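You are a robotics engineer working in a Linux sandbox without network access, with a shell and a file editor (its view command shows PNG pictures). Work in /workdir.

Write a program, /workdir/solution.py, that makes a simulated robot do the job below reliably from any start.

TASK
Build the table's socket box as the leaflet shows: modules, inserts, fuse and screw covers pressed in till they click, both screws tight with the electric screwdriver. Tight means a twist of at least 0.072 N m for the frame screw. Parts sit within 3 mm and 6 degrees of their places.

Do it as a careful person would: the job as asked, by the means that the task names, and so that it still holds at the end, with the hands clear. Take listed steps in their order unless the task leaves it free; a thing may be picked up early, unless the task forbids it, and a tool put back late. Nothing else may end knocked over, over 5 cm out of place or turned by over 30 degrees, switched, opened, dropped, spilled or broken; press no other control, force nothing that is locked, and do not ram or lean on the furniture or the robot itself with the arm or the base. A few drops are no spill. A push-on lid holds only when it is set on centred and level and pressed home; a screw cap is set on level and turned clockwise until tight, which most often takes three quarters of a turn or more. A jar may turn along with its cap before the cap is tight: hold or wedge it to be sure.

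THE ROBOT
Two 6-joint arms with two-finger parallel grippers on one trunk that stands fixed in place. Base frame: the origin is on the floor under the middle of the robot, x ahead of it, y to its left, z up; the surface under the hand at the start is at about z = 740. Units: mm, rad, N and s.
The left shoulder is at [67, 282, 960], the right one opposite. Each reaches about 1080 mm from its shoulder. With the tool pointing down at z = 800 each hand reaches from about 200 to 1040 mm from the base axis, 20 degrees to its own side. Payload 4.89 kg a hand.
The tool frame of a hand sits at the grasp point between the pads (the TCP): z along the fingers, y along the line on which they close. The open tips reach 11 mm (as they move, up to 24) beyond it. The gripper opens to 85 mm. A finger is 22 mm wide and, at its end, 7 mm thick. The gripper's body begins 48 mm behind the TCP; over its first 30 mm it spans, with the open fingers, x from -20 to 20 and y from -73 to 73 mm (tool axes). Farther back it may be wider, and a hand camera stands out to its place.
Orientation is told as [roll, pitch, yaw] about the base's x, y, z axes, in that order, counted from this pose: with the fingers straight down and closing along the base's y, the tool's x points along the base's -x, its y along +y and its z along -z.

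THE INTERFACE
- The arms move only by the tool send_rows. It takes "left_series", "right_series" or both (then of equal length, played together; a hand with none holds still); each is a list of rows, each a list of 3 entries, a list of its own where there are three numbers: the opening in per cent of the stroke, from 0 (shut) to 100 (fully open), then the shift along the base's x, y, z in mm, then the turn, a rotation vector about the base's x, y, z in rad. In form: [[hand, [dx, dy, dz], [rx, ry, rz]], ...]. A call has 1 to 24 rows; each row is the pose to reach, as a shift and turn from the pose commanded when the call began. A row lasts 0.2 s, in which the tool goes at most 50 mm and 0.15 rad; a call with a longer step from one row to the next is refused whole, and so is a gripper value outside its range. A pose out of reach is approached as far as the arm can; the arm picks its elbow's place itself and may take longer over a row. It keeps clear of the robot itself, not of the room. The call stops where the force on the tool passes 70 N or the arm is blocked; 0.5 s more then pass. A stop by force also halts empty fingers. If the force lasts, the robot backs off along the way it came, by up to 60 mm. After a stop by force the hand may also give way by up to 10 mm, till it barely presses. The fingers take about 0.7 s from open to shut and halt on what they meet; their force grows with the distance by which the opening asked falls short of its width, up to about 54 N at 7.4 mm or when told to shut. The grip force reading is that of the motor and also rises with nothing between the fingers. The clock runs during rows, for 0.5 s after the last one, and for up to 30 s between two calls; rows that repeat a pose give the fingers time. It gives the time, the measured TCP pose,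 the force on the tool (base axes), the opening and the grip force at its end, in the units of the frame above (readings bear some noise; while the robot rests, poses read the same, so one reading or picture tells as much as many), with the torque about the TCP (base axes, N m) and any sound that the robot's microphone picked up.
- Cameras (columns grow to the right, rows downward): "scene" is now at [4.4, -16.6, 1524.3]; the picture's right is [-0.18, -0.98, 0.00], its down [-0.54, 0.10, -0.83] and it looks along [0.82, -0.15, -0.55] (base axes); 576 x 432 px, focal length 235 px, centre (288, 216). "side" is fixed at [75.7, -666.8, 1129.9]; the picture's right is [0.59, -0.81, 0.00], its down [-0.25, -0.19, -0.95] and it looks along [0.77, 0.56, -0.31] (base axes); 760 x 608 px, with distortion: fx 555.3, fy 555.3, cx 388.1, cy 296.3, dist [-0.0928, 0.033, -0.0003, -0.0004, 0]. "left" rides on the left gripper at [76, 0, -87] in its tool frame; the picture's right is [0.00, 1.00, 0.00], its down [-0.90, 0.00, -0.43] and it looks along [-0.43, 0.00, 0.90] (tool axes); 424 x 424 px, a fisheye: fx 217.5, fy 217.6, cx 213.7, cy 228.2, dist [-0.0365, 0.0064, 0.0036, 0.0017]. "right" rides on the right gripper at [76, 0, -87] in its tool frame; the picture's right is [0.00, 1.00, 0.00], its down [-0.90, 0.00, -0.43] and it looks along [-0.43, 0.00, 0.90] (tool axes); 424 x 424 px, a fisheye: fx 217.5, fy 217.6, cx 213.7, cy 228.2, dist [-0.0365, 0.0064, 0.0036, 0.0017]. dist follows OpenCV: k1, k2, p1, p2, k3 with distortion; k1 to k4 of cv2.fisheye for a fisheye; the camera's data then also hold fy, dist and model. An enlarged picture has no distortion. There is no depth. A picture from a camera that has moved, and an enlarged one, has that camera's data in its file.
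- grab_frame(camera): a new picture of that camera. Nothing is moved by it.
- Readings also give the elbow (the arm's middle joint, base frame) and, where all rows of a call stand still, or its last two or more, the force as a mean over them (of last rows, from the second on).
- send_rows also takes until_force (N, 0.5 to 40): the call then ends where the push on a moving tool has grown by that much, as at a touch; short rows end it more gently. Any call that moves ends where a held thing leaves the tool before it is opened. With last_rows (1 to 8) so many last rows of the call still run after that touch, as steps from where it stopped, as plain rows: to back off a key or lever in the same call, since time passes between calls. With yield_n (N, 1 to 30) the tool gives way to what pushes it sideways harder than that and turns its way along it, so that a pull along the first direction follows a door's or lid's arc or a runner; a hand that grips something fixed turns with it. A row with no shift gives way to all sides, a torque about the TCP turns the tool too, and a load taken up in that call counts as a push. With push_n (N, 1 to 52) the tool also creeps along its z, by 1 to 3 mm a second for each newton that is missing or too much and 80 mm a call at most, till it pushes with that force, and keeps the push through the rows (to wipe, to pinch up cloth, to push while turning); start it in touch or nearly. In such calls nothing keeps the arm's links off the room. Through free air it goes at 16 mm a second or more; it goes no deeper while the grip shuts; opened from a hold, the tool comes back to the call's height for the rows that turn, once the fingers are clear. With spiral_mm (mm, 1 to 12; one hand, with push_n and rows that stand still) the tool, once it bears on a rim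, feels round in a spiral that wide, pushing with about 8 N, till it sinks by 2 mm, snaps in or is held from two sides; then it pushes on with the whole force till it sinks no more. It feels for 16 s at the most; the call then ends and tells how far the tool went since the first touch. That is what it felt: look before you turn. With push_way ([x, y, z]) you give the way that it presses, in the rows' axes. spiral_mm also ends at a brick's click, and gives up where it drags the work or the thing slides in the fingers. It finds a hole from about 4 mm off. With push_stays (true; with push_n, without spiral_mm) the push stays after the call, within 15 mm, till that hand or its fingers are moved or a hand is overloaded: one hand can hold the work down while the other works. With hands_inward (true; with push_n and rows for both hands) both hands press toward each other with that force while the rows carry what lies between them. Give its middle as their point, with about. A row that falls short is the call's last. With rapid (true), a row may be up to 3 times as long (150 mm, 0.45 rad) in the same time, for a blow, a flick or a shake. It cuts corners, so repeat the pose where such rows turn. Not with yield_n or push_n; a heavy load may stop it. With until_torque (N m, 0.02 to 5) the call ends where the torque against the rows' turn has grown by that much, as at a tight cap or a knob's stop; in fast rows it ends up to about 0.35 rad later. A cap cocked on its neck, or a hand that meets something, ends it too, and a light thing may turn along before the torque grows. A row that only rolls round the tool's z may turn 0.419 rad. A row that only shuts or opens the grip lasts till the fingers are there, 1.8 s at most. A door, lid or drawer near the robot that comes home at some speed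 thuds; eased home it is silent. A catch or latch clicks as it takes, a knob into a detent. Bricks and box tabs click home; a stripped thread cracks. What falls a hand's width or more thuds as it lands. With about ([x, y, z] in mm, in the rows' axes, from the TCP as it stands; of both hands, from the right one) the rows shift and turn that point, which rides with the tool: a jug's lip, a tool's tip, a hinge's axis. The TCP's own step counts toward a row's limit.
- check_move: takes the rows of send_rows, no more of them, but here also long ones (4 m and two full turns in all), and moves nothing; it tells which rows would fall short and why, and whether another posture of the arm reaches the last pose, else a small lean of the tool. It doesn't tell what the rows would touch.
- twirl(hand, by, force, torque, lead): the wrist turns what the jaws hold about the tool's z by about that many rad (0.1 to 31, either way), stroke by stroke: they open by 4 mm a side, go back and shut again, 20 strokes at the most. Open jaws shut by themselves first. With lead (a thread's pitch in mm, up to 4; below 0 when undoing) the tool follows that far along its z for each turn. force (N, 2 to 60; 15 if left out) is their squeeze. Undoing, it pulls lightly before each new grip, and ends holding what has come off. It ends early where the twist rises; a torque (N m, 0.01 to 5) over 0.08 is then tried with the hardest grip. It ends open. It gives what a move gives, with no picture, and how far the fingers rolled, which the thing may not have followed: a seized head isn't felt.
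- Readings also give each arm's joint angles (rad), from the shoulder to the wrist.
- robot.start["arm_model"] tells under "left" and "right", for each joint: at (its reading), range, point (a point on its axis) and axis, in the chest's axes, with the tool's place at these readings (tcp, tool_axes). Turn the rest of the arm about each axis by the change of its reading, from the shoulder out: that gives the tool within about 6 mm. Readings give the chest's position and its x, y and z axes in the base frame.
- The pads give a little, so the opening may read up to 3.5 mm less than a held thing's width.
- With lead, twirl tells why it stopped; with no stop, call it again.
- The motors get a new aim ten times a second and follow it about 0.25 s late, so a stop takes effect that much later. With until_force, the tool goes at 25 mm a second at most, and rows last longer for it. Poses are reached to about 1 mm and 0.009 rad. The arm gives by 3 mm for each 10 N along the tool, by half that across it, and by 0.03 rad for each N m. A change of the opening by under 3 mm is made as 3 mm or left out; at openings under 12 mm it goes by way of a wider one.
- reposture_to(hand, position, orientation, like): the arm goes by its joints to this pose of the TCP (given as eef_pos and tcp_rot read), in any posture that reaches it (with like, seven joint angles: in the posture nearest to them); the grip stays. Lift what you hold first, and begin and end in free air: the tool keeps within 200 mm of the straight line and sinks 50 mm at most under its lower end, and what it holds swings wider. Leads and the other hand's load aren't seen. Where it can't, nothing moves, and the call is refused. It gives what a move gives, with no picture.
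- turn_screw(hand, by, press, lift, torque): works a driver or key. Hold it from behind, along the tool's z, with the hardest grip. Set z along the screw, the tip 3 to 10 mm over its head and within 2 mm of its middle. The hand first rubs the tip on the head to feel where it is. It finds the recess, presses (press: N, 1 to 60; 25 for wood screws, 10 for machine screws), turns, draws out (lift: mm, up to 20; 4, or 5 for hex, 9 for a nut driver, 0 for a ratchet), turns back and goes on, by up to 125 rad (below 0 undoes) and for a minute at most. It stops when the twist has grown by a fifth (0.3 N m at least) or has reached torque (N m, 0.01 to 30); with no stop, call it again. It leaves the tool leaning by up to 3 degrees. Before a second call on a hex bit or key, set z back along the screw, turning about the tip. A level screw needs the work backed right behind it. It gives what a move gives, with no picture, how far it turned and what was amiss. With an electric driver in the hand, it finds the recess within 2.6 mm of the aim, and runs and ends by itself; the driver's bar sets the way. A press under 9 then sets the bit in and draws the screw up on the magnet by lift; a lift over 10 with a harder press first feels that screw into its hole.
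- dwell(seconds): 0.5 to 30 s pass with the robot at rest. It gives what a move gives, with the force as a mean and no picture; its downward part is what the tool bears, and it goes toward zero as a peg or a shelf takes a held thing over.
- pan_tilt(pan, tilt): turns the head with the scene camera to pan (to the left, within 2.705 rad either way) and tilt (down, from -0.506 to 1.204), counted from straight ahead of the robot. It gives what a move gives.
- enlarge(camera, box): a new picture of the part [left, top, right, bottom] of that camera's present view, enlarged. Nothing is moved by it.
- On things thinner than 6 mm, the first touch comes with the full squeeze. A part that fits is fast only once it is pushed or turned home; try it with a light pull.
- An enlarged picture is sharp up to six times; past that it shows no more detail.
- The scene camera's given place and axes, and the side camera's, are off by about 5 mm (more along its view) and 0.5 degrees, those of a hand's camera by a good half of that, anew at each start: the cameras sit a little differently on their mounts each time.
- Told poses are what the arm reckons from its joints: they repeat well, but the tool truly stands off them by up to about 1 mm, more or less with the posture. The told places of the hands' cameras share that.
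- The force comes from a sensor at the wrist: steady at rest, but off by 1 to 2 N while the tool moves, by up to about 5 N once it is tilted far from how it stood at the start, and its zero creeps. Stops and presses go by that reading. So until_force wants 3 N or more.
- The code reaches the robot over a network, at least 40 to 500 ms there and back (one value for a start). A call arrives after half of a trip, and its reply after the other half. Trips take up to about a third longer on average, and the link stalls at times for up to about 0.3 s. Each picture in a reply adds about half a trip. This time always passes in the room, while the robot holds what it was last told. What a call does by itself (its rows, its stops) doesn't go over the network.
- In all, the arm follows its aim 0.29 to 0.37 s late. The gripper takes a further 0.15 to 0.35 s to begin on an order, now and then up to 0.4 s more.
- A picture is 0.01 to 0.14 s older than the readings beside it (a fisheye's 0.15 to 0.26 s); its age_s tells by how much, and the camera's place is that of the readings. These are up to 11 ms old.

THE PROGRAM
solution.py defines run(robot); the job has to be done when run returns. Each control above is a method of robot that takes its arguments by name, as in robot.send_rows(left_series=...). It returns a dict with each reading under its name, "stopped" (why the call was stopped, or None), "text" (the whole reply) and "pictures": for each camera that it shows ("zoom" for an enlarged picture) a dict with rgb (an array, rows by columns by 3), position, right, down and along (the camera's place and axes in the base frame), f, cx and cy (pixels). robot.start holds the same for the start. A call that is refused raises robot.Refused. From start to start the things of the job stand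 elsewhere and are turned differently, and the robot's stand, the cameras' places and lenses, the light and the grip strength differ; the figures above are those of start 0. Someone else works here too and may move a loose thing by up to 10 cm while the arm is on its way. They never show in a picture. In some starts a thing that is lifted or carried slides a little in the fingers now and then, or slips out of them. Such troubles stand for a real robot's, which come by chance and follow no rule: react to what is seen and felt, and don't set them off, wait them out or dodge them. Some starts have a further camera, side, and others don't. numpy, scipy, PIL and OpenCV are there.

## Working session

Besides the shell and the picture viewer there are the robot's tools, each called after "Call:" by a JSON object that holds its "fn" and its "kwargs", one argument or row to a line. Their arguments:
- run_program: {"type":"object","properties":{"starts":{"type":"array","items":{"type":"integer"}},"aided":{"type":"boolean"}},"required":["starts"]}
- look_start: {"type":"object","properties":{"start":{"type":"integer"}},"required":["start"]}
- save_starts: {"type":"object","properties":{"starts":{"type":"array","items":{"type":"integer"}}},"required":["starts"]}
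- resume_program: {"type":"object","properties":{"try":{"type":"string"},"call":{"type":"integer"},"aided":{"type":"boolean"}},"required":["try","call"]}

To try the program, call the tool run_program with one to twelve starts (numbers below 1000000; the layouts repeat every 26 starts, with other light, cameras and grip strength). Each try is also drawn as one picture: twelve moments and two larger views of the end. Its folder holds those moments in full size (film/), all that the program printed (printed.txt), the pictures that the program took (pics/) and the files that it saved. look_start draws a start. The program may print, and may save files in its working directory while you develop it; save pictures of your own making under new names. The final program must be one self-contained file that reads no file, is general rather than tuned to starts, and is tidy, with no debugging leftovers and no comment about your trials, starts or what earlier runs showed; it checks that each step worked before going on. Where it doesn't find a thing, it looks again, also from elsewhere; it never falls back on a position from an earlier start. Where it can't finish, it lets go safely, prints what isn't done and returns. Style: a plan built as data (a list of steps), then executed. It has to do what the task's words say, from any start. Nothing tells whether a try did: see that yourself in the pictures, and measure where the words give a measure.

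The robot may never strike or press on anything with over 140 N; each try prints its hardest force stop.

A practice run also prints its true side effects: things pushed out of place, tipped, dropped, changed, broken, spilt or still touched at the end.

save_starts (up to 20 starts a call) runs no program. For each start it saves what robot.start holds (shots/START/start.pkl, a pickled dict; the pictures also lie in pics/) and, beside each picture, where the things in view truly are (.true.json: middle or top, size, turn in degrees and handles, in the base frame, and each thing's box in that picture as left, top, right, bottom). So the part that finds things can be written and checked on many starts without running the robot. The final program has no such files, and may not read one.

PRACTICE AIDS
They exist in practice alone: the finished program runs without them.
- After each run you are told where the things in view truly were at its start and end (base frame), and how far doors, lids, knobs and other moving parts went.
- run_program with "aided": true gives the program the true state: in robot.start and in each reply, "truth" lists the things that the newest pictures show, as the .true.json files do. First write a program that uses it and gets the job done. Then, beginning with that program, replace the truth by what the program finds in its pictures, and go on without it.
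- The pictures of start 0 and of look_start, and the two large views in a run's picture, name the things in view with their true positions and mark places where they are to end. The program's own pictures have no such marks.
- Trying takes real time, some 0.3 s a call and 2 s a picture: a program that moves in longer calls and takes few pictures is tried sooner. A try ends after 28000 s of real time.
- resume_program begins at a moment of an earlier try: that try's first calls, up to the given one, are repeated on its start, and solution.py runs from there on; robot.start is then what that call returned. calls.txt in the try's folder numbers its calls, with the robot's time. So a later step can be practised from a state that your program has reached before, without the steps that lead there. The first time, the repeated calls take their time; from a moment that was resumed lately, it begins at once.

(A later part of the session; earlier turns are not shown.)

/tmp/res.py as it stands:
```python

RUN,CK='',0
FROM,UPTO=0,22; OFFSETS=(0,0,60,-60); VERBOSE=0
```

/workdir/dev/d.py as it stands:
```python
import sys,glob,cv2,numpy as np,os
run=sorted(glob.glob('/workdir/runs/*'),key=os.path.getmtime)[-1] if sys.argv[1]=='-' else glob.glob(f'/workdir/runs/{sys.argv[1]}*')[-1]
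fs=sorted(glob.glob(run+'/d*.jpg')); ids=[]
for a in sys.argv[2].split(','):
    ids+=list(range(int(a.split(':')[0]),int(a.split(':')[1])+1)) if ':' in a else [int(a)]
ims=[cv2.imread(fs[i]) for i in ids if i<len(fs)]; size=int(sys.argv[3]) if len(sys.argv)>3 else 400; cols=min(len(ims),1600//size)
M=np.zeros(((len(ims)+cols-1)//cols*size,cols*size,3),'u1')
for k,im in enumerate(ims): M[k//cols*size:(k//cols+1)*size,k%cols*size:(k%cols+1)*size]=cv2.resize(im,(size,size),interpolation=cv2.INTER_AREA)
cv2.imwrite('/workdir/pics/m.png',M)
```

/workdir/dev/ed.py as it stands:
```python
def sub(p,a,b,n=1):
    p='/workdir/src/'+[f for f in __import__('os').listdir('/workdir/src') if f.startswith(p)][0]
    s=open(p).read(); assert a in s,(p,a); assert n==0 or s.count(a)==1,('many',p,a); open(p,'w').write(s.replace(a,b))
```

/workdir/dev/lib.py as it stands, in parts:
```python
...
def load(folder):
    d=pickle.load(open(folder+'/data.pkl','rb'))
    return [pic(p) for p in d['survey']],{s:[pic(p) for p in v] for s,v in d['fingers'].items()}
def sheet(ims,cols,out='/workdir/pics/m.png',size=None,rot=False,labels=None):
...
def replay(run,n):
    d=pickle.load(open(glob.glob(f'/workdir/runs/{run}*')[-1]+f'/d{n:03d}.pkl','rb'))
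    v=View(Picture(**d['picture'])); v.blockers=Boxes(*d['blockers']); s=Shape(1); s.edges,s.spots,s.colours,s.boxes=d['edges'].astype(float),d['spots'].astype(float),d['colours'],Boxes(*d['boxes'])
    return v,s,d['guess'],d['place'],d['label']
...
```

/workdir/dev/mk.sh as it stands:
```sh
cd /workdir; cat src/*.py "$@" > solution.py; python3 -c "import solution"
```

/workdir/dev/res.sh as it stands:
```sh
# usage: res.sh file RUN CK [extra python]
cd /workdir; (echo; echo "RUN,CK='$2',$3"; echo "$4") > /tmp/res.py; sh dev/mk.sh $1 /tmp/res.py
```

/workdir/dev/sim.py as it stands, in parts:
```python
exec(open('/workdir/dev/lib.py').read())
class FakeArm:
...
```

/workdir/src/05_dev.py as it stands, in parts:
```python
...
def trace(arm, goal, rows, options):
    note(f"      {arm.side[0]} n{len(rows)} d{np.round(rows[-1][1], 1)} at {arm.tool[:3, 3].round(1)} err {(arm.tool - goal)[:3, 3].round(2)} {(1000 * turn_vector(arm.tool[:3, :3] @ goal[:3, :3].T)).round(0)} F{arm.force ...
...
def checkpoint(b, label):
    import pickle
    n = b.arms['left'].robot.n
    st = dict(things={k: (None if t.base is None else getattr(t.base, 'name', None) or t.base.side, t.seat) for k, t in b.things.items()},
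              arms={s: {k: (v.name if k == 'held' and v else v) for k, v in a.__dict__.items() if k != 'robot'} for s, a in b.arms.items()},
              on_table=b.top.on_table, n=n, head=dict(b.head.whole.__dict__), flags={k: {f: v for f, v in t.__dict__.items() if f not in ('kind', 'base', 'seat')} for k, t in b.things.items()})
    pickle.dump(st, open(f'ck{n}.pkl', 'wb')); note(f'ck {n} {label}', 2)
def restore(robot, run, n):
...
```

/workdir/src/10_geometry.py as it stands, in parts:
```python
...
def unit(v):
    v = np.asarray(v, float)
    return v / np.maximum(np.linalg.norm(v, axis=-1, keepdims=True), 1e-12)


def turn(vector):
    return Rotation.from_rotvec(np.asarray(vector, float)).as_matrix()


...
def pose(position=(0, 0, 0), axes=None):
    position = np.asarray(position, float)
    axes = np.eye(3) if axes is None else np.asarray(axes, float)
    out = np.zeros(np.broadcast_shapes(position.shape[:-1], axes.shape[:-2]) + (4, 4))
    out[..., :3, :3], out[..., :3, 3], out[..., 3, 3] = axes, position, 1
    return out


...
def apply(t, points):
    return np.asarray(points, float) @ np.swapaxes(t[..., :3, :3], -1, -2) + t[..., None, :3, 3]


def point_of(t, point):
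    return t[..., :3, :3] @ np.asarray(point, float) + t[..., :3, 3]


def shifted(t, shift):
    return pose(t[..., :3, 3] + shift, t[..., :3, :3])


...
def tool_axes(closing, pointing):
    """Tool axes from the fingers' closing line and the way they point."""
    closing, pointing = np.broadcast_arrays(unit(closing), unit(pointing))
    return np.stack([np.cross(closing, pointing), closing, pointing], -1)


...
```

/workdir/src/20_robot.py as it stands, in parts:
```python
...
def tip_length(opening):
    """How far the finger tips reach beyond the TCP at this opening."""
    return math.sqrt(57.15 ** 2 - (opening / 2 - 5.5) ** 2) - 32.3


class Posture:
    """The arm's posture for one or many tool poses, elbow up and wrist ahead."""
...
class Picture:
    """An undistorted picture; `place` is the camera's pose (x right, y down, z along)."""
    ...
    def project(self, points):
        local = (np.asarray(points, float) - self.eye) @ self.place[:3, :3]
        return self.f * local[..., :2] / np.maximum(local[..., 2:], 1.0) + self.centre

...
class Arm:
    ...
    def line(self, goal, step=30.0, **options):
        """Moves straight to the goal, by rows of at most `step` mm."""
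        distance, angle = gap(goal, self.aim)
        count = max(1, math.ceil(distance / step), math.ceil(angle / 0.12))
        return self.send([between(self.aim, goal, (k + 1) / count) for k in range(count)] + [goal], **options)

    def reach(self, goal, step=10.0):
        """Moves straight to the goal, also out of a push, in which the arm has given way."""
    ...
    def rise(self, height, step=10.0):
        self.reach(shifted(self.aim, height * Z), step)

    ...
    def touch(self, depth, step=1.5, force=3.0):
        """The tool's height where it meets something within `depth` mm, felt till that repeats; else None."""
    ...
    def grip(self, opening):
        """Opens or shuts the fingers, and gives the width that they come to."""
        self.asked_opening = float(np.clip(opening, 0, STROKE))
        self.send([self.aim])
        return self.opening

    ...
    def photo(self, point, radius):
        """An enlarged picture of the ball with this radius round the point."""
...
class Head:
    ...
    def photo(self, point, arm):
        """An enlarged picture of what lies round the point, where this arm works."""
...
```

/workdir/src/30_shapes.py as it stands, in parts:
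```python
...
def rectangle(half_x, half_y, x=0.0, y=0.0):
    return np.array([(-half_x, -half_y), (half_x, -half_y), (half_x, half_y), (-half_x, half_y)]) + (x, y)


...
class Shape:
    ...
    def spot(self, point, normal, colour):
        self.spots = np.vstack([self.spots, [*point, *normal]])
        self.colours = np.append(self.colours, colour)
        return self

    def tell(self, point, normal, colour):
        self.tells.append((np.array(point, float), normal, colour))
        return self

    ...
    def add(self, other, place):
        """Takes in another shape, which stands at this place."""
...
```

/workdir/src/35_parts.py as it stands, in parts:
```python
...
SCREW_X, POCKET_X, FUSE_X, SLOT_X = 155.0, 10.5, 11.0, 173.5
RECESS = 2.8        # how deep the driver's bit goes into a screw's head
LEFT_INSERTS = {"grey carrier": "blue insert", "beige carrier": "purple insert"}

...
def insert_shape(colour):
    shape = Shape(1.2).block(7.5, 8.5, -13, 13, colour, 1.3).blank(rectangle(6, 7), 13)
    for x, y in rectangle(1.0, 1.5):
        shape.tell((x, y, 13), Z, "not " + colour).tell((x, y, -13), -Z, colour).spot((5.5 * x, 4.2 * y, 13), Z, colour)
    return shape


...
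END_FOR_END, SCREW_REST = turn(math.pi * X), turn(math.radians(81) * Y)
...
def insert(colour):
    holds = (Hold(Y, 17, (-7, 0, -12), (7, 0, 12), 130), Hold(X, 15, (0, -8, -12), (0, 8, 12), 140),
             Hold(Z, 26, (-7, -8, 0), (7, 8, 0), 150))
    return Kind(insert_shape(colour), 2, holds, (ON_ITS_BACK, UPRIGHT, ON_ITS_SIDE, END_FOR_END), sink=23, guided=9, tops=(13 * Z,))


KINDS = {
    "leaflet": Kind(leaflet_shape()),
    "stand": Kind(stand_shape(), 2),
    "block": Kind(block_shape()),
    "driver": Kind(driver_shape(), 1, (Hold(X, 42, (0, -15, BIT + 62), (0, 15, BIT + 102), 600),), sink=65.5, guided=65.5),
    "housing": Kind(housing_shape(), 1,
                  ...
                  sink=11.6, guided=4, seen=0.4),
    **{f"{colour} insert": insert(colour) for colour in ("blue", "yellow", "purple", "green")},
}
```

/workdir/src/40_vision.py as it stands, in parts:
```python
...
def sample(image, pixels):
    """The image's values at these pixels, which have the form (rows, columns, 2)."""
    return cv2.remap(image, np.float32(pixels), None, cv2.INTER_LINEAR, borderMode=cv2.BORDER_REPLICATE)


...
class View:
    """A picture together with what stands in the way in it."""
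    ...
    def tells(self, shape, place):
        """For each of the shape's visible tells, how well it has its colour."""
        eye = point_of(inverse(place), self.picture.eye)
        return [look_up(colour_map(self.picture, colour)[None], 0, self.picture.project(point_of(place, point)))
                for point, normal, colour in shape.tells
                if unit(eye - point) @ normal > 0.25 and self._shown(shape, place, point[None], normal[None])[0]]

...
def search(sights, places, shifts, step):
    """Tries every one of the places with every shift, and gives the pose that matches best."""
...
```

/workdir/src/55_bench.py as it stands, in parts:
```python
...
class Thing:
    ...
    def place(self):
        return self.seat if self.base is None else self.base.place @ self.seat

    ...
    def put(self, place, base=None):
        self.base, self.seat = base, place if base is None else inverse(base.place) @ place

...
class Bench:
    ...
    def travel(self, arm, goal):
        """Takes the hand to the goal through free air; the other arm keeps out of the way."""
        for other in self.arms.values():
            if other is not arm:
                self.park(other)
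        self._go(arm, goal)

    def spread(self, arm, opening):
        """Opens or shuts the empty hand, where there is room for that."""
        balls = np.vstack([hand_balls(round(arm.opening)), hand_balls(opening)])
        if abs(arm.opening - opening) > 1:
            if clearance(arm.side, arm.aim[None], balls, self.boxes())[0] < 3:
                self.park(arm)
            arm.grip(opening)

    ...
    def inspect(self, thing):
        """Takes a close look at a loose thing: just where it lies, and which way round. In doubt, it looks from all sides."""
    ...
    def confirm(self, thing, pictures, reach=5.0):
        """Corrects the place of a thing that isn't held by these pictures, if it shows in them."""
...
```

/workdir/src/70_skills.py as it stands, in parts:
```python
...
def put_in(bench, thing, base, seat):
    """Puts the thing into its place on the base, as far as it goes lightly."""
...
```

```bash
cd /workdir && cat dev/e9.py dev/e10.py; ls runs/027_start6 runs/027_start6/pics | head -50
```

```text
def run(robot):
    b=restore(robot,RUN,CK); L=b['leaflet']; arm=b.arms['right']
    arm.grip(STROKE)
    p=point_of(L.place,(130,25,55))
    a,tool,_=b.viewpoint(L,[p-8*X],[unit(np.array([-1,0,0.8]))]); b.travel(a,tool)
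    cv2.imwrite('leaf.png',a.photo(p,70).rgb[::-1,::-1,::-1])
    H=b['housing']; p=point_of(H.place,(110,0,35))
    b.travel(arm,pose(p+(-20,0,50),DOWN)); 
VERBOSE=2
def run(robot):
    b=restore(robot,RUN,CK); c=b['beige carrier']; t=b['purple insert']; b.inspect(c); print('carrier yaw',np.degrees(np.arctan2(c.place[1,0],c.place[0,0])))
    seat=pose((-POCKET_X,0,12)); goal=shifted(c.place@seat,5*Z)
    arm,target=fetch(b,t,goal,nips_of(t.kind)); checkpoint(b,'nipped')
    axes=(inverse(goal)@target)[:3,:3]
    for x in (-1,1,-1,1):
        s=pose((x*POCKET_X,0,12),axes)
        line_up(b,arm,c,shifted(s,(23+HOVER)*Z)); over=arm.aim
        for k in range(2):
            a=arm.feel(HOVER+23-5 if k==0 else 0.1); z0=arm.tool[2,3]
            tt=arm.feel(8,0.6,3)
            print(x,a,tt,'z',arm.tool[2,3].round(2),'above seat',(t.place[2,3]-(c.place@s)[2,3]).round(2),arm.force.round(1),arm.sounds)
            arm.rise(4)
        arm.reach(over)
    checkpoint(b,'end')
runs/027_start6:
calls.txt
film
film.png
leaf.png
pics
printed.txt
solution.py
trace.txt

runs/027_start6/pics:
436_zoom.json
436_zoom.png
```

```bash
cd /workdir && cat > dev/t31.py <<'EOF'
exec(open('/workdir/dev/lib.py').read())
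import re
Y={1:(-30,137),2:(92,-5),3:(33,-47),4:(28,-8),5:(101,-47),7:(-108,-161),8:(-89,-45),9:(96,-14),10:(29,-112),11:(-51,-85),12:(149,93)}
ims=[];labels=[];acc=[]
for s,ys in Y.items():
    tr=open(f'runs/047_start{s}/trace.txt').read()
    for name,y in zip(('grey','beige'),ys):
        m=re.search(rf'#(\d+) inspect {name} carrier',tr)
        if not m: continue
        v,sh,g,P,l=replay(f'047_start{s}/',int(m.group(1))) if False else (None,)*5
        d=pickle.load(open(f'runs/047_start{s}/d{int(m.group(1)):03d}.pkl','rb')); p=Picture(**d['picture']); P=d['place']
        yaw=math.degrees(math.atan2(P[1,0],P[0,0]))
        if math.cos(math.radians(yaw-y))<0: P=P@pose(axes=turn(math.pi*Z))
        u=np.linspace(-25,25,200); G=np.dstack([*np.meshgrid(u,-u),np.full((200,200),22.)])
        im=sample(p.rgb,p.project(apply(P,G.reshape(-1,3))).reshape(200,200,2)).astype('f4')
        med=np.median(im[15:50,20:180]); acc.append(im.mean(2)/med)
        ims.append(np.clip(128+(im-med)*3,0,255).astype('u1')); labels.append(f'{s} {name}')
A=np.mean(acc,0); ims.append(np.dstack([np.clip(128+(A-1)*800,0,255).astype('u1')]*3)); labels.append('mean')
D=A-A[::-1,::-1]; ims.append(np.dstack([np.clip(128+D*800,0,255).astype('u1')]*3)); labels.append('diff')
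sheet(ims,6,labels=labels)
EOF
python3 dev/t31.py
```

```text
(no output)
```

View /workdir/pics/m.png

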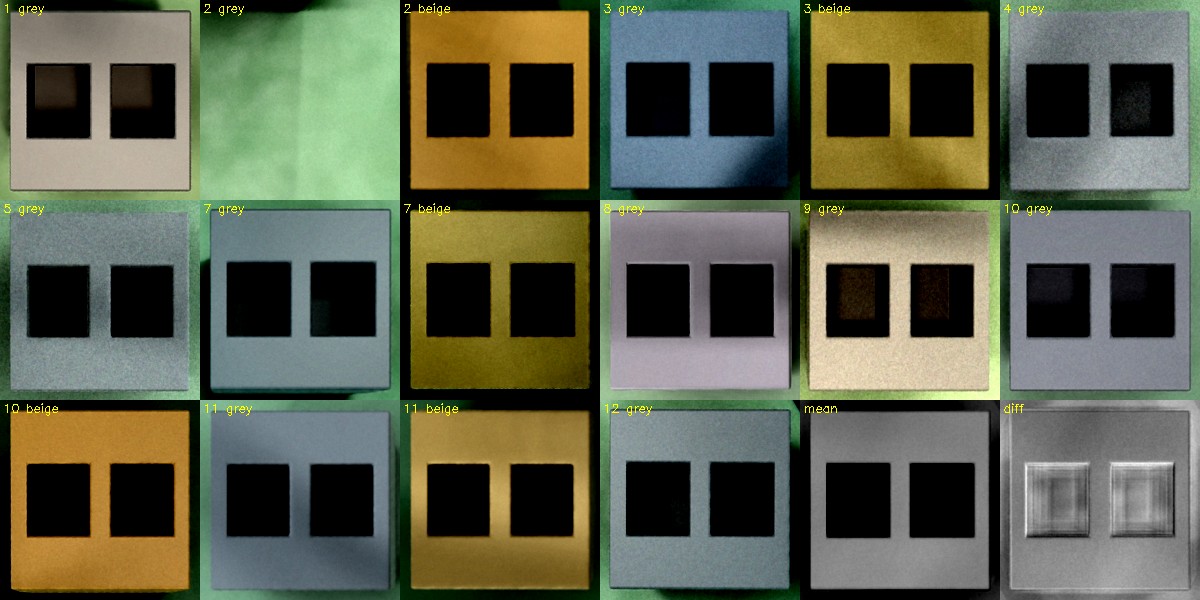

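```bash
cd /workdir && tac runs/047_start11/trace.txt | grep -m1 -B28 'top touch' | tac | cut -c1-200 | sed 's/stopped in row \([0-9]*\).*/STOP \1/'; for s in 3 7 9 11 12; do echo == $s; grep -v '^      ' runs/047_start$s/trace.txt | grep -A5 'top touch' | grep -E 'width|held' | cut -c1-110; done; grep '^ck' runs/047_start5/trace.txt | tail -3
```

```text
  top touch 0.59
      l n2 d[ 0.4 -0.2  6.1] at [892.8 424.4 795.8] err [-0.35  0.27 -0.21] [ 5. -2. -1.] F[ 0.  1. -0.] w0.0   
      l n1 d[0. 0. 0.] at [892.9 424.4 795.8] err [-0.07  0.13 -0.1 ] [ 2.  8. -1.] F[ 0.  1. -0.] w22.8   
      l n7 d[ 0.   0.  -8.8] at [893.4 424.4 786.7] err [ 0.45  0.09 -0.36] [ 1.  5. -1.] F[0. 1. 0.] w22.8 {'until_force': 4}  
  take: touched None floor 22.0 force [0. 1. 0.]
      l n1 d[0. 0. 0.] at [893.3 424.4 786.8] err [ 0.24  0.07 -0.17] [ 1.  4. -1.] F[0. 0. 0.] w14.4   
  take: width 14.4 force [0. 0. 0.] seat [-0.1 -0.4 -0.4]
      l n3 d[ 0.  0. 10.] at [893.  424.4 797.3] err [-0.11  0.05  0.37] [ 1.  3. -1.] F[ 0.  0. -0.] w14.4   
      l n4 d[ -2.5 -53.8  70. ] at [890.3 370.4 866.6] err [-0.28 -0.18 -0.39] [-4. -1. -1.] F[ 1.  0. -0.] w14.4   
      l n4 d[-45.6 -13.4 -29.2] at [845.  357.  837.9] err [ 0.03 -0.18  0.21] [ 3. -0.  4.] F[ 0.  0. -0.] w14.4 {'until_force': 9}  
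  #86 held 0.86 [-0.7 -0.1  1.9] 3.9 true-est [-1.8  0.4  3.1] tilt 1/4
  #87 confirm beige carrier 0.90 [ 0.5 -0.6 -1. ]
  line up [-0.44 -1.03  1.07] 0.073
      l n2 d[-3.  -1.9  1.1] at [842.  355.1 839.5] err [ 0.04 -0.17  0.67] [ 1. -5.  5.] F[ 0.  0. -0.] w14.4   
  #88 held 0.90 [-0.   0.  -0.1] 0.0 true-est [-1.6  0.5  2.2] tilt 5/1
  #89 confirm beige carrier 0.87 [-0.   0.2 -0.6]
  line up [-0.24  0.31 -0.33] 0.007
      l n2 d[-0.   0.2  0.2] at [841.9 355.2 839.4] err [-0.06 -0.26  0.21] [ 1. -5.  4.] F[ 0.  0. -0.] w14.4   
      l n17 d[  0.   0. -24.] at [841.9 355.  819.5] err [-0.05 -0.41  4.28] [ 1. -4.  4.] F[0. 1. 0.] w14.4 {'until_force': 3.0} STOP 16
      l n9 d[ 0.   0.4 -4.3] at [842.1 355.8 819.7] err [0.15 0.39 4.48] [-0.  6. -5.] F[ 1.  0. -0.] w14.4 {'until_force': 3.0} STOP 5
      r n2 d[0. 0. 0.] at [ 460.  -449.9 1050. ] err [-0.02  0.08  0.05] [ 0. -2.  0.] F[1. 0. 0.] w85.3   
      l n1 d[0. 0. 0.] at [842.2 355.8 819.9] err [0.1 0.  0.2] [ 0. -0. -0.] F[ 1.  1. -0.] w14.4   
      l n4 d[ 0.  0. 30.] at [842.1 355.4 849.5] err [-0.05 -0.4  -0.3 ] [ 0. -2. -0.] F[ 0.  1. -1.] w14.4   
      l n5 d[50.4 62.8 -4.9] at [892.7 418.1 844. ] err [ 0.18 -0.38 -0.77] [ 1. -3.  2.] F[-0.  0. -0.] w14.4   
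      l n3 d[ -1.8   5.4 -44.8] at [891.  423.4 799.7] err [ 0.24 -0.37 -0.07] [ 1. -3. -0.] F[ 0.  1. -0.] w14.4 {'until_force': 9}  
  #90 held 0.85 [-0.1 -0.1  0.1] -0.0 true-est [-1.4  0.4  3.2] tilt 4/0
      l n2 d[-0.1  0.1  0.1] at [891.  423.4 799.7] err [ 0.31 -0.43 -0.18] [ 1. -3. -0.] F[ 0.  1. -0.] w14.4   
      l n18 d[  0.   0. -20.] at [890.1 423.2 787.4] err [-0.64 -0.56  7.55] [ 1. -2. -0.] F[0. 0. 0.] w14.4 {'until_force': 4.0} STOP 14
  set down True -2.5
== 3
  take: width 0.0 force [-0.  0. -0.] seat [ 1.9 -0.2  3.3]
  take: width 14.8 force [0. 0. 1.] seat [ 0.2 -0.2  0. ]
  #70 held 0.72 [ 0.1 -0.2  0.2] 0.0 true-est [0.3 0.1 1.2] tilt 1/1
  take: width 14.5 force [-0. -1.  0.] seat [ 0.1  0.4 -0.1]
  take: width 14.8 force [-1. -1. -0.] seat [-0.5 -0.5  0.4]
  #111 held 0.84 [-2.  -0.1  2.3] 3.7 true-est [-0.6 -0.9  3.2] tilt 0/4
  take: width 14.8 force [-0. -0.  0.] seat [ 0.8  0.6 -0.5]
  #123 held 0.81 [-1.1 -0.   1.6] 4.5 true-est [-0.6 -1.   3.7] tilt 1/5
== 7
  take: width 0.0 force [-2. -1. 13.] seat [1.  0.3 5.5]
  take: width 0.0 force [-2.  0. 12.] seat [0.7 0.5 5.7]
  take: width 14.8 force [1. 0. 1.] seat [ 0.4 -0.5 -0.5]
  #83 held 0.69 [ 0.  -0.   0.1] -0.0 true-est [-0.9  0.3  1.4] tilt 1/0
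== 9
  take: width 15.0 force [ 0. -0.  1.] seat [-0.3 -0.4 -0.4]
  #48 held 0.86 [-0.8  0.1  1.3] 3.8 true-est [-1.4 -0.   2.3] tilt 0/3
  take: width 15.0 force [ 1. -0.  1.] seat [0.1 0.1 0.1]
  #56 held 0.62 [ 0.1 -0.   0.1] -0.0 true-est [0.1 0.3 0.7] tilt 1/1
== 11
  take: width 14.4 force [1. 1. 0.] seat [ 0.  -0.9  0.1]
  #35 held 0.73 [-0.2 -0.1 -0.1] 0.0 true-est [0.1 0.1 0.9] tilt 0/0
  take: width 14.4 force [1. 1. 0.] seat [ 0.5 -0.2 -0.1]
  #50 held 0.57 [ 0.3 -0.2  0.2] -0.0 true-est [0.2 0.2 1.4] tilt 0/1
  take: width 14.4 force [1. 1. 0.] seat [ 0.2 -0.3 -0.4]
  #60 held 0.67 [-0.2 -0.2 -0.1] 0.0 true-est [-0.2  0.5  1.8] tilt 0/0
  take: width 14.8 force [ 1.  1. -0.] seat [0.4 0.1 0.4]
  #74 held 0.73 [-0.6 -0.1  3.6] 1.2 true-est [-1.9  0.6  4.7] tilt 1/2
  take: width 14.4 force [0. 0. 0.] seat [-0.1 -0.4 -0.4]
  #86 held 0.86 [-0.7 -0.1  1.9] 3.9 true-est [-1.8  0.4  3.1] tilt 1/4
== 12
  take: width 16.9 force [-0.  0. -0.] seat [-0.3 -0.2 -0.2]
  take: width 14.8 force [-1. -0.  0.] seat [-1.1 -0.4  0.3]
  #49 held 0.72 [-0.2  0.  -0.1] 0.0 true-est [-0.3 -0.3 -0. ] tilt 1/1
ck 173 6 fit in the charger
ck 199 7 fit carrier the grey carrier
ck 402 end
```

```bash
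cd /workdir && cat > dev/e15.py <<'EOF'
VERBOSE=0
def run(robot):
    b=restore(robot,RUN,CK); c=b['grey carrier']; t=b['blue insert']; b.inspect(c)
    seats=[pose((x,0,12)) for x in (-POCKET_X,POCKET_X)]
    put_in(b,t,c,seats[0]); arm=b.arms['left']; checkpoint(b,'in pocket')
    k=0
    for trial,(w,gentle,delta) in enumerate([(17,1,.3),(17,1,.3),(17,0,.3),(17,0,.3),(15,1,.3),(15,1,.3),(15,0,.3),(15,0,.3),(17,1,.9),(17,1,.9),(17,0,.9),(17,0,.9),(17,1,1.4),(17,1,1.4)]):
        tools=[c.place@pose((seats[k][0,3],0,22+tip_length(w)),tool_axes(s*(Y if w==17 else X),-Z)) for s in (1,-1)]
        tool=min(tools,key=lambda T:abs(Posture('left',T).roll))
        t.put(c.place@seats[k],c)
        b.spread(arm,0); b.travel(arm,shifted(tool,10*Z))
        top=arm.touch(12,0.8)-tip_length(0)
        arm.reach(shifted(tool,8*Z)); arm.grip(w+5)
        face=arm.touch(12,0.8); op=arm.opening
        for _ in range(3):
            e=face+delta-arm.tool[2,3]
            if abs(e)>0.12: arm.line(shifted(arm.aim,e*Z))
        z=arm.tool[2,3]
        w1=arm.grip(w-2 if gentle else 0); f1=arm.force.copy(); dz=arm.tool[2,3]-z; ff=robot_last(arm)
        start=arm.aim
        ok=arm.line(shifted(start,28*Z),4); w2=arm.opening
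        print(trial,'pocket',k,(w,gentle,delta),f'protrudes {top-face+tip_length(op):.2f} over {z-face:.2f} w {w1} ff {ff} dz {dz:.1f} F {f1.round(0)} lifted {ok} w {w2}')
        if trial<4: cv2.imwrite(f'n{trial}.png',arm.photo(point_of(arm.tool,(0,0,30)),30).rgb[::-1,::-1,::-1])
        if ok and w2>w-3:
            arm.reach(shifted(arm.aim,c.place[:3,:3]@(seats[1-k]-seats[k])[:3,3]))
            met=arm.touch(30,1.5); print('    down',met and round(met-z,2))
            k=1-k
        arm.grip(w+6); arm.rise(15)
    checkpoint(b,'end')
def robot_last(arm): return arm.robot.last[arm.side+'_finger_force']
EOF
sh dev/res.sh dev/e15.py 047_start5 402 ""
```

```text
(no output)
```

Call:
{"fn": "resume_program", "kwargs": {
  "try": "runs/047_start5",
  "call": 402,
  "aided": true
}}

```text
start 5: the program ran to its end; ended at 1202 s after 267 calls; force stops 0; side effects: none; picture: runs/048_start5/film.png
truly, at the start (base frame, mm): socket box housing middle [811.0, -48.0, 760.0], turned -96.0 degrees; power inlet middle [736.0, -331.0, 753.0], turned 111.0 degrees; cable grommet middle [926.0, -140.0, 753.0], turned -71.0 degrees; trim frame middle [701.0, -32.0, 745.0], turned -88.0 degrees; switch module middle [910.0, 160.0, 763.0], turned 161.0 degrees; mains module middle [932.0, 29.0, 762.0], turned 122.0 degrees; mains module middle [808.0, 285.0, 762.0], turned -163.0 degrees; charger module middle [749.0, 421.0, 762.0], turned 76.0 degrees; grey jack carrier middle [707.0, 285.0, 762.0], turned 101.0 degrees; beige jack carrier middle [982.0, 314.0, 762.0], turned -47.0 degrees; blue network insert middle [888.0, -188.0, 747.0], turned 123.0 degrees; yellow network insert middle [707.0, -276.0, 747.0], turned -119.0 degrees;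 purple video insert middle [659.0, -292.0, 747.0], turned 28.0 degrees; green audio insert middle [774.0, -560.0, 747.0], turned 161.0 degrees; fuse carrier middle [757.0, -512.0, 746.0], turned -59.0 degrees; frame screw middle [691.0, -440.0, 744.0], turned 167.0 degrees
truly, at the end (base frame, mm): socket box housing middle [811.0, -48.0, 760.0], turned -96.0 degrees; power inlet middle [830.0, 124.0, 767.0], turned 84.0 degrees; cable grommet middle [793.0, -221.0, 767.0], turned -96.0 degrees; trim frame middle [701.0, -32.0, 745.0], turned -88.0 degrees; switch module middle [825.0, 74.0, 771.0], turned -96.0 degrees; mains module middle [814.0, -24.0, 770.0], turned 83.0 degrees; mains module middle [819.0, 25.0, 770.0], turned 84.0 degrees; charger module middle [809.0, -72.0, 770.0], turned -96.0 degrees; grey jack carrier middle [716.0, 295.0, 762.0], turned 101.0 degrees; beige jack carrier middle [982.0, 314.0, 762.0], turned -47.0 degrees; blue network insert middle [714.0, 306.0, 774.0], turned -80.0 degrees; yellow network insert middle [707.0, -276.0, 747.0], turned -119.0 degrees; purple video insert middle [659.0, -292.0, 747.0], turned 28.0 degrees; green audio insert middle [774.0, -560.0, 747.0], turned 161.0 degrees; fuse carrier middle [757.0, -512.0, 746.0], turned -59.0 degrees; frame screw middle [691.0, -440.0, 744.0], turned 167.0 degrees
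0 pocket 0 (17, 1, 0.3) protrudes 2.90 over 0.10 w 15.2 ff 0.3 dz 1.6 F [-1.  1.  3.] lifted True w 14.8
    down None
1 pocket 1 (17, 1, 0.3) protrudes -0.30 over 1.00 w 14.8 ff 0.0 dz 0.0 F [-1.  0.  1.] lifted True w 14.8
    down 0.7
2 pocket 0 (17, 0, 0.3) protrudes 2.90 over 0.10 w 0.0 ff 47.9 dz 2.8 F [-1.  1.  6.] lifted True w 0.0
3 pocket 0 (17, 0, 0.3) protrudes -0.00 over 0.60 w 0.0 ff 48.1 dz 0.0 F [-0.  0.  1.] lifted True w 0.0
4 pocket 0 (15, 1, 0.3) protrudes 3.09 over 1.00 w 13.2 ff 1.5 dz 0.6 F [0. 0. 3.] lifted True w 12.8
    down None
5 pocket 1 (15, 1, 0.3) protrudes -0.11 over 0.60 w 12.8 ff 0.0 dz 0.0 F [-0.  0.  2.] lifted True w 12.8
    down 2.7
6 pocket 0 (15, 0, 0.3) protrudes -0.31 over 1.10 w 0.0 ff 48.1 dz 0.0 F [0. 1. 1.] lifted True w 0.0
7 pocket 0 (15, 0, 0.3) protrudes -0.11 over 0.90 w 0.0 ff 47.7 dz 0.0 F [-0.  1.  1.] lifted True w 0.0
8 pocket 0 (17, 1, 0.9) protrudes 0.10 over 1.70 w 14.8 ff 0.0 dz 0.1 F [0. 0. 2.] lifted True w 14.8
    down None
9 pocket 1 (17, 1, 0.9) protrudes -0.20 over 1.00 w 14.8 ff 0.1 dz 0.0 F [-1.  1.  2.] lifted True w 14.8
    down 2.5
10 pocket 0 (17, 0, 0.9) protrudes -0.30 over 0.80 w 0.0 ff 48.3 dz 0.1 F [-1.  2.  1.] lifted True w 0.0
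11 pocket 0 (17, 0, 0.9) protrudes -0.40 over 0.80 w 0.0 ff 47.9 dz 0.0 F [-0.  1.  1.] lifted True w 0.0
12 pocket 0 (17, 1, 1.4) protrudes -0.20 over 2.00 w 14.8 ff 0.1 dz 0.0 F [-1.  1.  1.] lifted True w 14.8
    down None
13 pocket 1 (17, 1, 1.4) protrudes -0.10 over 1.10 w 14.8 ff 0.3 dz 0.0 F [0. 0. 2.] lifted True w 14.8
    down 2.4
```

```bash
cd /workdir && python3 - <<'EOF'
import cv2,numpy as np,glob
ims=[cv2.imread(f'runs/048_start5/n{i}.png') for i in (0,2)]
f=sorted(glob.glob('runs/048_start5/film/*'));print(f[:3],len(f))
cv2.imwrite('pics/m.png',np.hstack([(255*(i/255.)**0.6).astype('u1') for i in ims]))
EOF
grep -A12 'in pocket' runs/048_start5/trace.txt | cut -c1-170 | sed 's/stopped in row \([0-9]*\).*/STOP \1/' | tail -3;  grep -A22 'in pocket' runs/048_start5/trace.txt | cut -c1-170 | sed 's/stopped in row \([0-9]*\).*/STOP \1/' | tail -10
```

```text
['runs/048_start5/film/00_0s.png', 'runs/048_start5/film/01_67s.png', 'runs/048_start5/film/02_104s.png'] 12
      l n2 d[0.  0.  0.3] at [707.8 295.9 808.4] err [ 0.1  0.  -0.2] [-0.  0. -0.] F[0. 1. 1.] w22.0   
      l n2 d[0.  0.  0.2] at [707.8 295.9 808.4] err [ 0.05  0.   -0.3 ] [-0.  0. -0.] F[-0.  1.  1.] w22.0   
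      l n2 d[0.  0.  0.2] at [707.8 295.9 808.4] err [ 0.03  0.   -0.4 ] [-0.  0. -0.] F[0. 1. 1.] w22.0   
      l n1 d[0. 0. 0.] at [707.  295.9 810. ] err [-0.77  0.    1.3 ] [-0.  0. -0.] F[-1.  1.  3.] w15.2   
      l n8 d[ 0.  0. 28.] at [706.6 295.8 836.9] err [-1.02 -0.1  -0.06] [-0.  0. -0.] F[-1.  0.  0.] w14.8   
      l n4 d[  3.9 -20.6  -0. ] at [711.  275.3 836.9] err [-0.34  0.05 -0.04] [-0.  0. -0.] F[-1.  1.  1.] w14.8   
      l n20 d[  0.   0. -30.] at [711.2 275.2 808.4] err [-0.08 -0.05  1.46] [-0.  0. -0.] F[-1.  1.  1.] w14.8 {'until_force': 3.0} STOP 20
      l n4 d[ 0.1  0.1 -1.5] at [711.2 275.2 808.4] err [-0.08 -0.05  1.46] [-2. -0.  0.] F[-1.  1.  4.] w14.8 {'until_force': 3.0}  
      l n1 d[0. 0. 0.] at [711.3 275.2 808.1] err [ 0.06 -0.03  0.43] [-0. -3.  1.] F[-1.  1.  5.] w22.8   
      l n3 d[ 0.  0. 15.] at [711.  275.2 822. ] err [-0.26 -0.02 -0.81] [-1.  1.  1.] F[-1.  1.  1.] w22.8   
      l n1 d[0. 0. 0.] at [711.  275.2 821.9] err [-0.19 -0.01 -0.71] [-1.  1.  1.] F[-1.  1.  1.] w0.0   
      l n1 d[-0.1 -0.3 -0.9] at [711.  275.2 820.9] err [-0.02  0.32 -0.64] [-2. -4.  3.] F[-1.  0.  1.] w0.0   
      l n2 d[ 0.  -0.1 -3.4] at [710.7 275.4 817.4] err [-0.32  0.52 -0.65] [-2. -4.  5.] F[-0.  1.  1.] w0.0 {'until_force': 9}  
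```

View /workdir/pics/m.png

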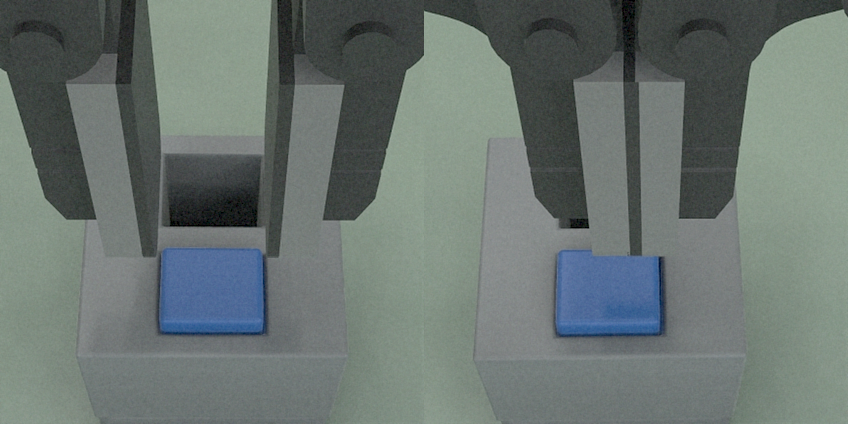

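```bash
cd /workdir && grep -v '^      ' runs/047_start5/trace.txt | grep -i -E 'blue|held' | cut -c1-140 | tail -32 | head -24;  grep -v '^      ' runs/048_start5/trace.txt | head -12 | cut -c1-140
```

```text
  #3 held 0.89 [-0.3 -0.  -0.3] 0.0 true-est [0.3 0.1 0.8] tilt 1/0
  #7 held 0.94 [-0.6 -0.   2.2] 2.2 true-est [ 0.9 -1.   1.6] tilt 0/2
  #9 held 0.94 [-0.  0.  0.] -0.0 true-est [ 0.9 -1.   0.6] tilt 2/0
  #13 held 0.84 [0.2 0.  0.1] 0.0 true-est [-0.7  0.7  2.6] tilt 1/0
  #15 held 0.86 [ 0.  0. -0.] 0.1 true-est [-0.8 -0.4  1.9] tilt 1/0
  #19 held 0.78 [-0.2 -0.  -0. ] -0.0 true-est [-0.2 -0.2  0.4] tilt 1/0
  #23 held 0.81 [-0.5  0.  -0.2] -0.0 true-est [-0.4  0.3  0.2] tilt 1/0
  #27 held 0.80 [ 0.2 -0.  -0. ] 0.0 true-est [-0.3  0.7  0.6] tilt 0/0
  #30 inspect blue insert 0.79 lead 7.6 [ 2.8 -0.6 -0.6] true-est [ 0.3 -0.3  0.1] tilt 90/90
blue insert: r w17 0>0 c4.3 via [766. 104.] z0
  #31 confirm blue insert 0.89 [-1.3  1.5  0.1]
  #32 held 0.90 [-0.1 -0.  -0.1] 0.0 true-est [ 1.6 -0.6 -0.2] tilt 90/90
  #33 inspect blue insert 0.84 lead 3.1 [ 0.  -0.3 -0.7] true-est [ 1.7 -0.5  0.2] tilt 90/90
blue insert: l w17 -30>60 c2.7 via [670. 200.] z1
  #34 confirm blue insert 0.87 [ 1.8 -0.9 -0.3]
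  #35 held 0.93 [ 0.  -0.   0.1] 0.0 true-est [-0.6 -0.  -0.3] tilt 180/0
  #36 inspect blue insert 0.86 lead 4.4 [ 0.  -0.3  0.1] true-est [-0.1  0.5 -0.1] tilt 180/1
blue insert: l w15 -1>0 c0.2
  #37 confirm blue insert 0.76 [ 0.8 -0.1 -1.1]
  #39 inspect blue insert 0.86 lead 2.4 [-0.6  0.3 -0. ] true-est [ 0.8 -0.5  0. ] tilt 180/1
blue insert: l w15 -1>-1 c0.2
  #40 confirm blue insert 0.78 [ 1.4 -0.5 -1.3]
  #42 inspect blue insert 0.90 lead 5.6 [-0.   0.4 -0.1] 
blue insert: l w15 -1>0 c0.2
  #0 inspect grey carrier 0.83 lead 7.7 [-0.2 -0.1 -1.1] true-est [ 0.1 -0.1  1.1] tilt 0/0
  #1 inspect blue insert 0.79 lead 5.2 [-0.6 -7.3 -0.2] true-est [0.6 0.4 0.2] tilt 180/1
blue insert: l w15 -1>0 c0.2
  #2 confirm blue insert 0.72 [ 1.  -0.4 -1.3]
  take: touched None floor 15.4 force [-0.  1.  0.]
  take: width 14.4 force [-0.  1.  1.] seat [-0.   0.4  0.2]
  #3 held 0.67 [0.1 0.1 0.1] -0.0 true-est [-1.  -0.2  0.9] tilt 180/0
  #4 confirm grey carrier 0.76 [ 0.2 -0.4 -0.7]
  line up [ 0.39 -0.18  1.19] 0.010
  in: touched True sunk 0.4 of 15.1 force [-0.  1.  1.] 
  push 1: sunk 0.4 moved [0.3 0.  0. ]  
  push 1: sunk 16.3 moved [  0.7   0.4 -15.9] it sank and bears again, or is 
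```

```bash
cd /workdir && for s in 1 2 3 4 5 7 8 9 10 11 12; do echo $s $(grep -E 'inspect .* insert' runs/047_start$s/trace.txt | grep -v 'tilt 90' | grep tilt | awk '{print $3":"$NF}' | sort | uniq -c | awk '{print $2}'); done; python3 dev/d.py 047_start5 30,33,36 400
```

```text
1 blue:180/1
2 blue:0/1 purple:0/0 purple:0/1 yellow:0/1
3 blue:0/0 purple:0/0 purple:0/1
4 blue:180/1
5 blue:180/1
7 blue:0/2 purple:0/0 purple:180/1 purple:180/2
8 blue:180/1
9 blue:0/1
10 blue:0/1 purple:0/0 purple:0/1 yellow:0/3
11 blue:0/1 purple:0/0 purple:0/1
12 blue:0/1
```

View /workdir/pics/m.png

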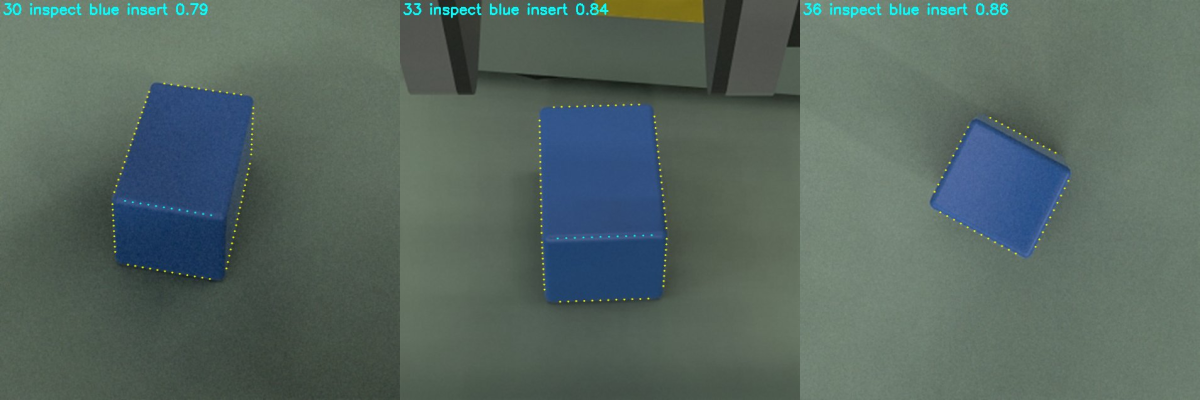

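```bash
cd /workdir && cat > /tmp/a.py <<'EOF'
exec(open('/workdir/dev/lib.py').read())
for n in (30,31,32,33,34,35,36):
    v,s,g,P,l=replay('047_start5',n)
    k=KINDS['blue insert']
    print(n,l,'guess z',g[:3,2],'place z',P[:3,2],'to eye',unit(v.picture.eye-P[:3,3]), np.round(v.tells(k.shape,P),2))
EOF
python3 /tmp/a.py
```

```text
30 inspect blue insert 0.79 guess z [-0.63  0.77  0.  ] place z [-0.55  0.84 -0.  ] to eye [-0.48  0.47  0.74] [1.   1.   0.3  0.96]
31 confirm blue insert 0.89 guess z [-0.55  0.84  0.  ] place z [-0.55  0.83  0.  ] to eye [-0.28  0.43  0.86] [0.   0.02 0.   0.  ]
32 held blue insert 0.90 guess z [-1.   -0.05 -0.  ] place z [-1.   -0.05  0.  ] to eye [-0.57 -0.04  0.82] [0.45 0.39 0.35 0.57]
33 inspect blue insert 0.84 guess z [-1.   -0.05  0.  ] place z [-1.   -0.05  0.01] to eye [-0.66  0.    0.75] [0.55 0.46 0.55 0.46]
34 confirm blue insert 0.87 guess z [-1.   -0.05 -0.  ] place z [-1.   -0.04  0.  ] to eye [-0.84 -0.05  0.53] [0.71 0.23 0.   0.43]
35 held blue insert 0.93 guess z [-0.  0.  1.] place z [-0. -0.  1.] to eye [-0.   -0.44  0.9 ] [0. 0. 0. 0.]
36 inspect blue insert 0.86 guess z [0. 0. 1.] place z [ 0.   -0.01  1.  ] to eye [ 0.03 -0.08  1.  ] [0. 0. 0. 0.]
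```

```bash
cd /workdir && cat > dev/t32.py <<'EOF'
exec(open('/workdir/dev/lib.py').read())
import re
ims=[];labels=[]
for f in sorted(glob.glob('runs/047_start*/trace.txt'))+sorted(glob.glob('runs/045_start*/trace.txt')):
    seen=set()
    for m in re.finditer(r'#(\d+) inspect (\w+) insert (\S+) .*?(tilt (\d+)/\d+)?$',open(f).read(),re.M):
        key=(m.group(2),m.group(5))
        if key in seen or float(m.group(3))<0.6: continue
        seen.add(key)
        d=pickle.load(open(f[:-9]+f'd{int(m.group(1)):03d}.pkl','rb')); p=Picture(**d['picture']); P=d['place']
        e=np.sign(P[:3,2]@(p.eye-P[:3,3]))
        u=np.linspace(-9,9,90); G=np.dstack([*np.meshgrid(u,-u),np.full((90,90),13.*e)])
        im=sample(p.rgb,p.project(apply(P,G.reshape(-1,3))).reshape(90,90,2))
        ims.append((255*(im/255.)**0.7).astype('u1')); labels.append(f"{f.split('start')[1][:-10]} {'+' if e>0 else '-'} {m.group(5)}")
sheet(ims,12,labels=labels)
EOF
python3 dev/t32.py
```

```text
(no output)
```

View /workdir/pics/m.png

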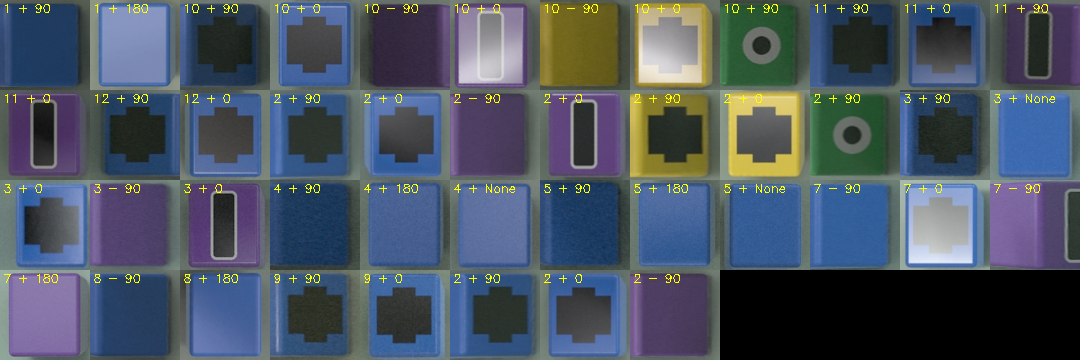

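```bash
cd /workdir && python3 - <<'EOF'
exec(open('/workdir/dev/ed.py').read())
sub('35', '''    for x, y in rectangle(1.0, 1.5):
        shape.tell((x, y, 13), Z, "not " + colour).tell((x, y, -13), -Z, colour).spot((5.5 * x, 4.2 * y, 13), Z, colour)
''', '''    for (x, y), corner in zip(rectangle(*DECALS[colour]), rectangle(5.5, 6.3)):
        shape.tell((x, y, 13), Z, "edge").tell((x, y, -13), -Z, "not edge").spot((*corner, 13), Z, colour)
''')
sub('35', '''LEFT_INSERTS =''', '''DECALS = {"blue": (3.7, 4.4), "yellow": (3.7, 4.4), "purple": (2.2, 3.0), "green": (2.7, 2.7)}     # a point on each outline
LEFT_INSERTS =''')
sub('35', '''insert(colour) for colour in ("blue", "yellow", "purple", "green")}''', '''insert(colour) for colour in DECALS}''')
EOF
cat > /tmp/a.py <<'EOF'
exec(open('/workdir/dev/lib.py').read())
import re
out=[]
for f in sorted(glob.glob('runs/047_start*/trace.txt'))+sorted(glob.glob('runs/045_start*/trace.txt')):
    seen=set()
    for m in re.finditer(r'#(\d+) inspect (\w+) insert (\S+) .*?(tilt (\d+)/\d+)?$',open(f).read(),re.M):
        key=(m.group(2),m.group(5))
        if key in seen or float(m.group(3))<0.6: continue
        seen.add(key)
        d=pickle.load(open(f[:-9]+f'd{int(m.group(1)):03d}.pkl','rb')); p=Picture(**d['picture']); P=d['place']
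        if P[:3,2]@(p.eye-P[:3,3])<0: P=P@pose(axes=END_FOR_END)
        t=View(p).tells(KINDS[m.group(2)+' insert'].shape,P)
        out.append(f"{f.split('start')[1][:-10]}#{m.group(1)}:{np.mean(t):.2f}")
for k in range(0,len(out),12): print(*out[k:k+12])
EOF
python3 /tmp/a.py
cat > dev/e15.py <<'EOF'
VERBOSE=0
def run(robot):
    b=restore(robot,RUN,CK); c=b['beige carrier']; t=b['purple insert']; b.inspect(c)
    seats=[pose((x,0,12)) for x in (-POCKET_X,POCKET_X)]
    put_in(b,t,c,seats[0]); arm=b.arms['left']; checkpoint(b,'in pocket')
    k=0
    for trial,(w,gentle,delta) in enumerate([(17,0,.2),(17,0,.2),(15,0,.2),(15,0,.2),(17,1,.2),(17,1,.2),(15,1,.2),(15,1,.2),(17,0,.7),(17,0,.7),(15,0,.7),(15,0,.7),(17,1,.7),(17,1,.7),(17,0,1.2),(17,0,1.2)]):
        t.put(c.place@seats[k],c)
        def aim():
            tools=[c.place@pose((seats[k][0,3],0,22+tip_length(w)),tool_axes(s*(Y if w==17 else X),-Z)) for s in (1,-1)]
            return min(tools,key=lambda T:abs(Posture('left',T).roll))
        b.spread(arm,0); b.travel(arm,shifted(aim(),10*Z)); b.confirm(c,[arm.photo(c.place[:3,3]+15*Z,40)]); tool=aim(); arm.reach(shifted(tool,8*Z))
        top=arm.touch(12,0.8)-tip_length(0)
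        arm.reach(shifted(tool,8*Z)); arm.grip(w+5)
        face=arm.touch(12,0.8); op=arm.opening
        arm.line(shifted(arm.aim,2*Z)); arm.line(shifted(arm.aim,(face+delta-arm.tool[2,3])*Z))
        z=arm.tool[2,3]
        w1=arm.grip(w-3 if gentle else 0); f1=arm.force.copy(); dz=arm.tool[2,3]-z; ff=robot_last(arm)
        start=arm.aim
        ok=arm.line(shifted(start,28*Z),4); w2=arm.opening; f2=robot_last(arm)
        print(trial,'pocket',k,(w,gentle,delta),f'protrudes {top-face+tip_length(op):.2f} over {z-face:.2f} w {w1} ff {ff} dz {dz:.1f} F {f1.round(0)} lifted {ok} w {w2} ff {f2}',end=' ')
        if ok and w2>w-2.5 and f2>5:
            arm.reach(shifted(arm.aim,c.place[:3,:3]@(seats[1-k]-seats[k])[:3,3]))
            met=arm.touch(20,1.5); print('down',met and round(met-z,2),end='')
            k=1-k
        print()
        arm.grip(w+6); arm.rise(15)
    checkpoint(b,'end')
def robot_last(arm): return arm.robot.last[arm.side+'_finger_force']
EOF
grep '^ck' runs/047_start11/trace.txt | tail -1; sh dev/res.sh dev/e15.py 047_start11 593 ""
```

```text
1#30:0.04 1#33:0.01 10#39:1.00 10#42:1.00 10#56:0.13 10#59:0.78 10#95:0.15 10#98:0.88 10#114:1.00 11#26:1.00 11#29:1.00 11#45:1.00
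11#48:1.00 12#34:1.00 12#37:1.00 2#43:1.00 2#46:1.00 2#78:0.09 2#81:1.00 2#107:1.00 2#110:1.00 2#120:1.00 3#34:1.00 3#47:0.10
3#64:1.00 3#84:0.22 3#87:1.00 4#50:0.44 4#53:0.23 4#56:0.14 5#30:0.45 5#36:0.22 5#42:0.28 7#28:0.09 7#38:0.90 7#52:0.48
7#55:0.06 8#33:0.06 8#57:0.06 9#36:1.00 9#46:1.00 2#30:1.00 2#33:1.00 2#51:0.08
ck 593 end
```

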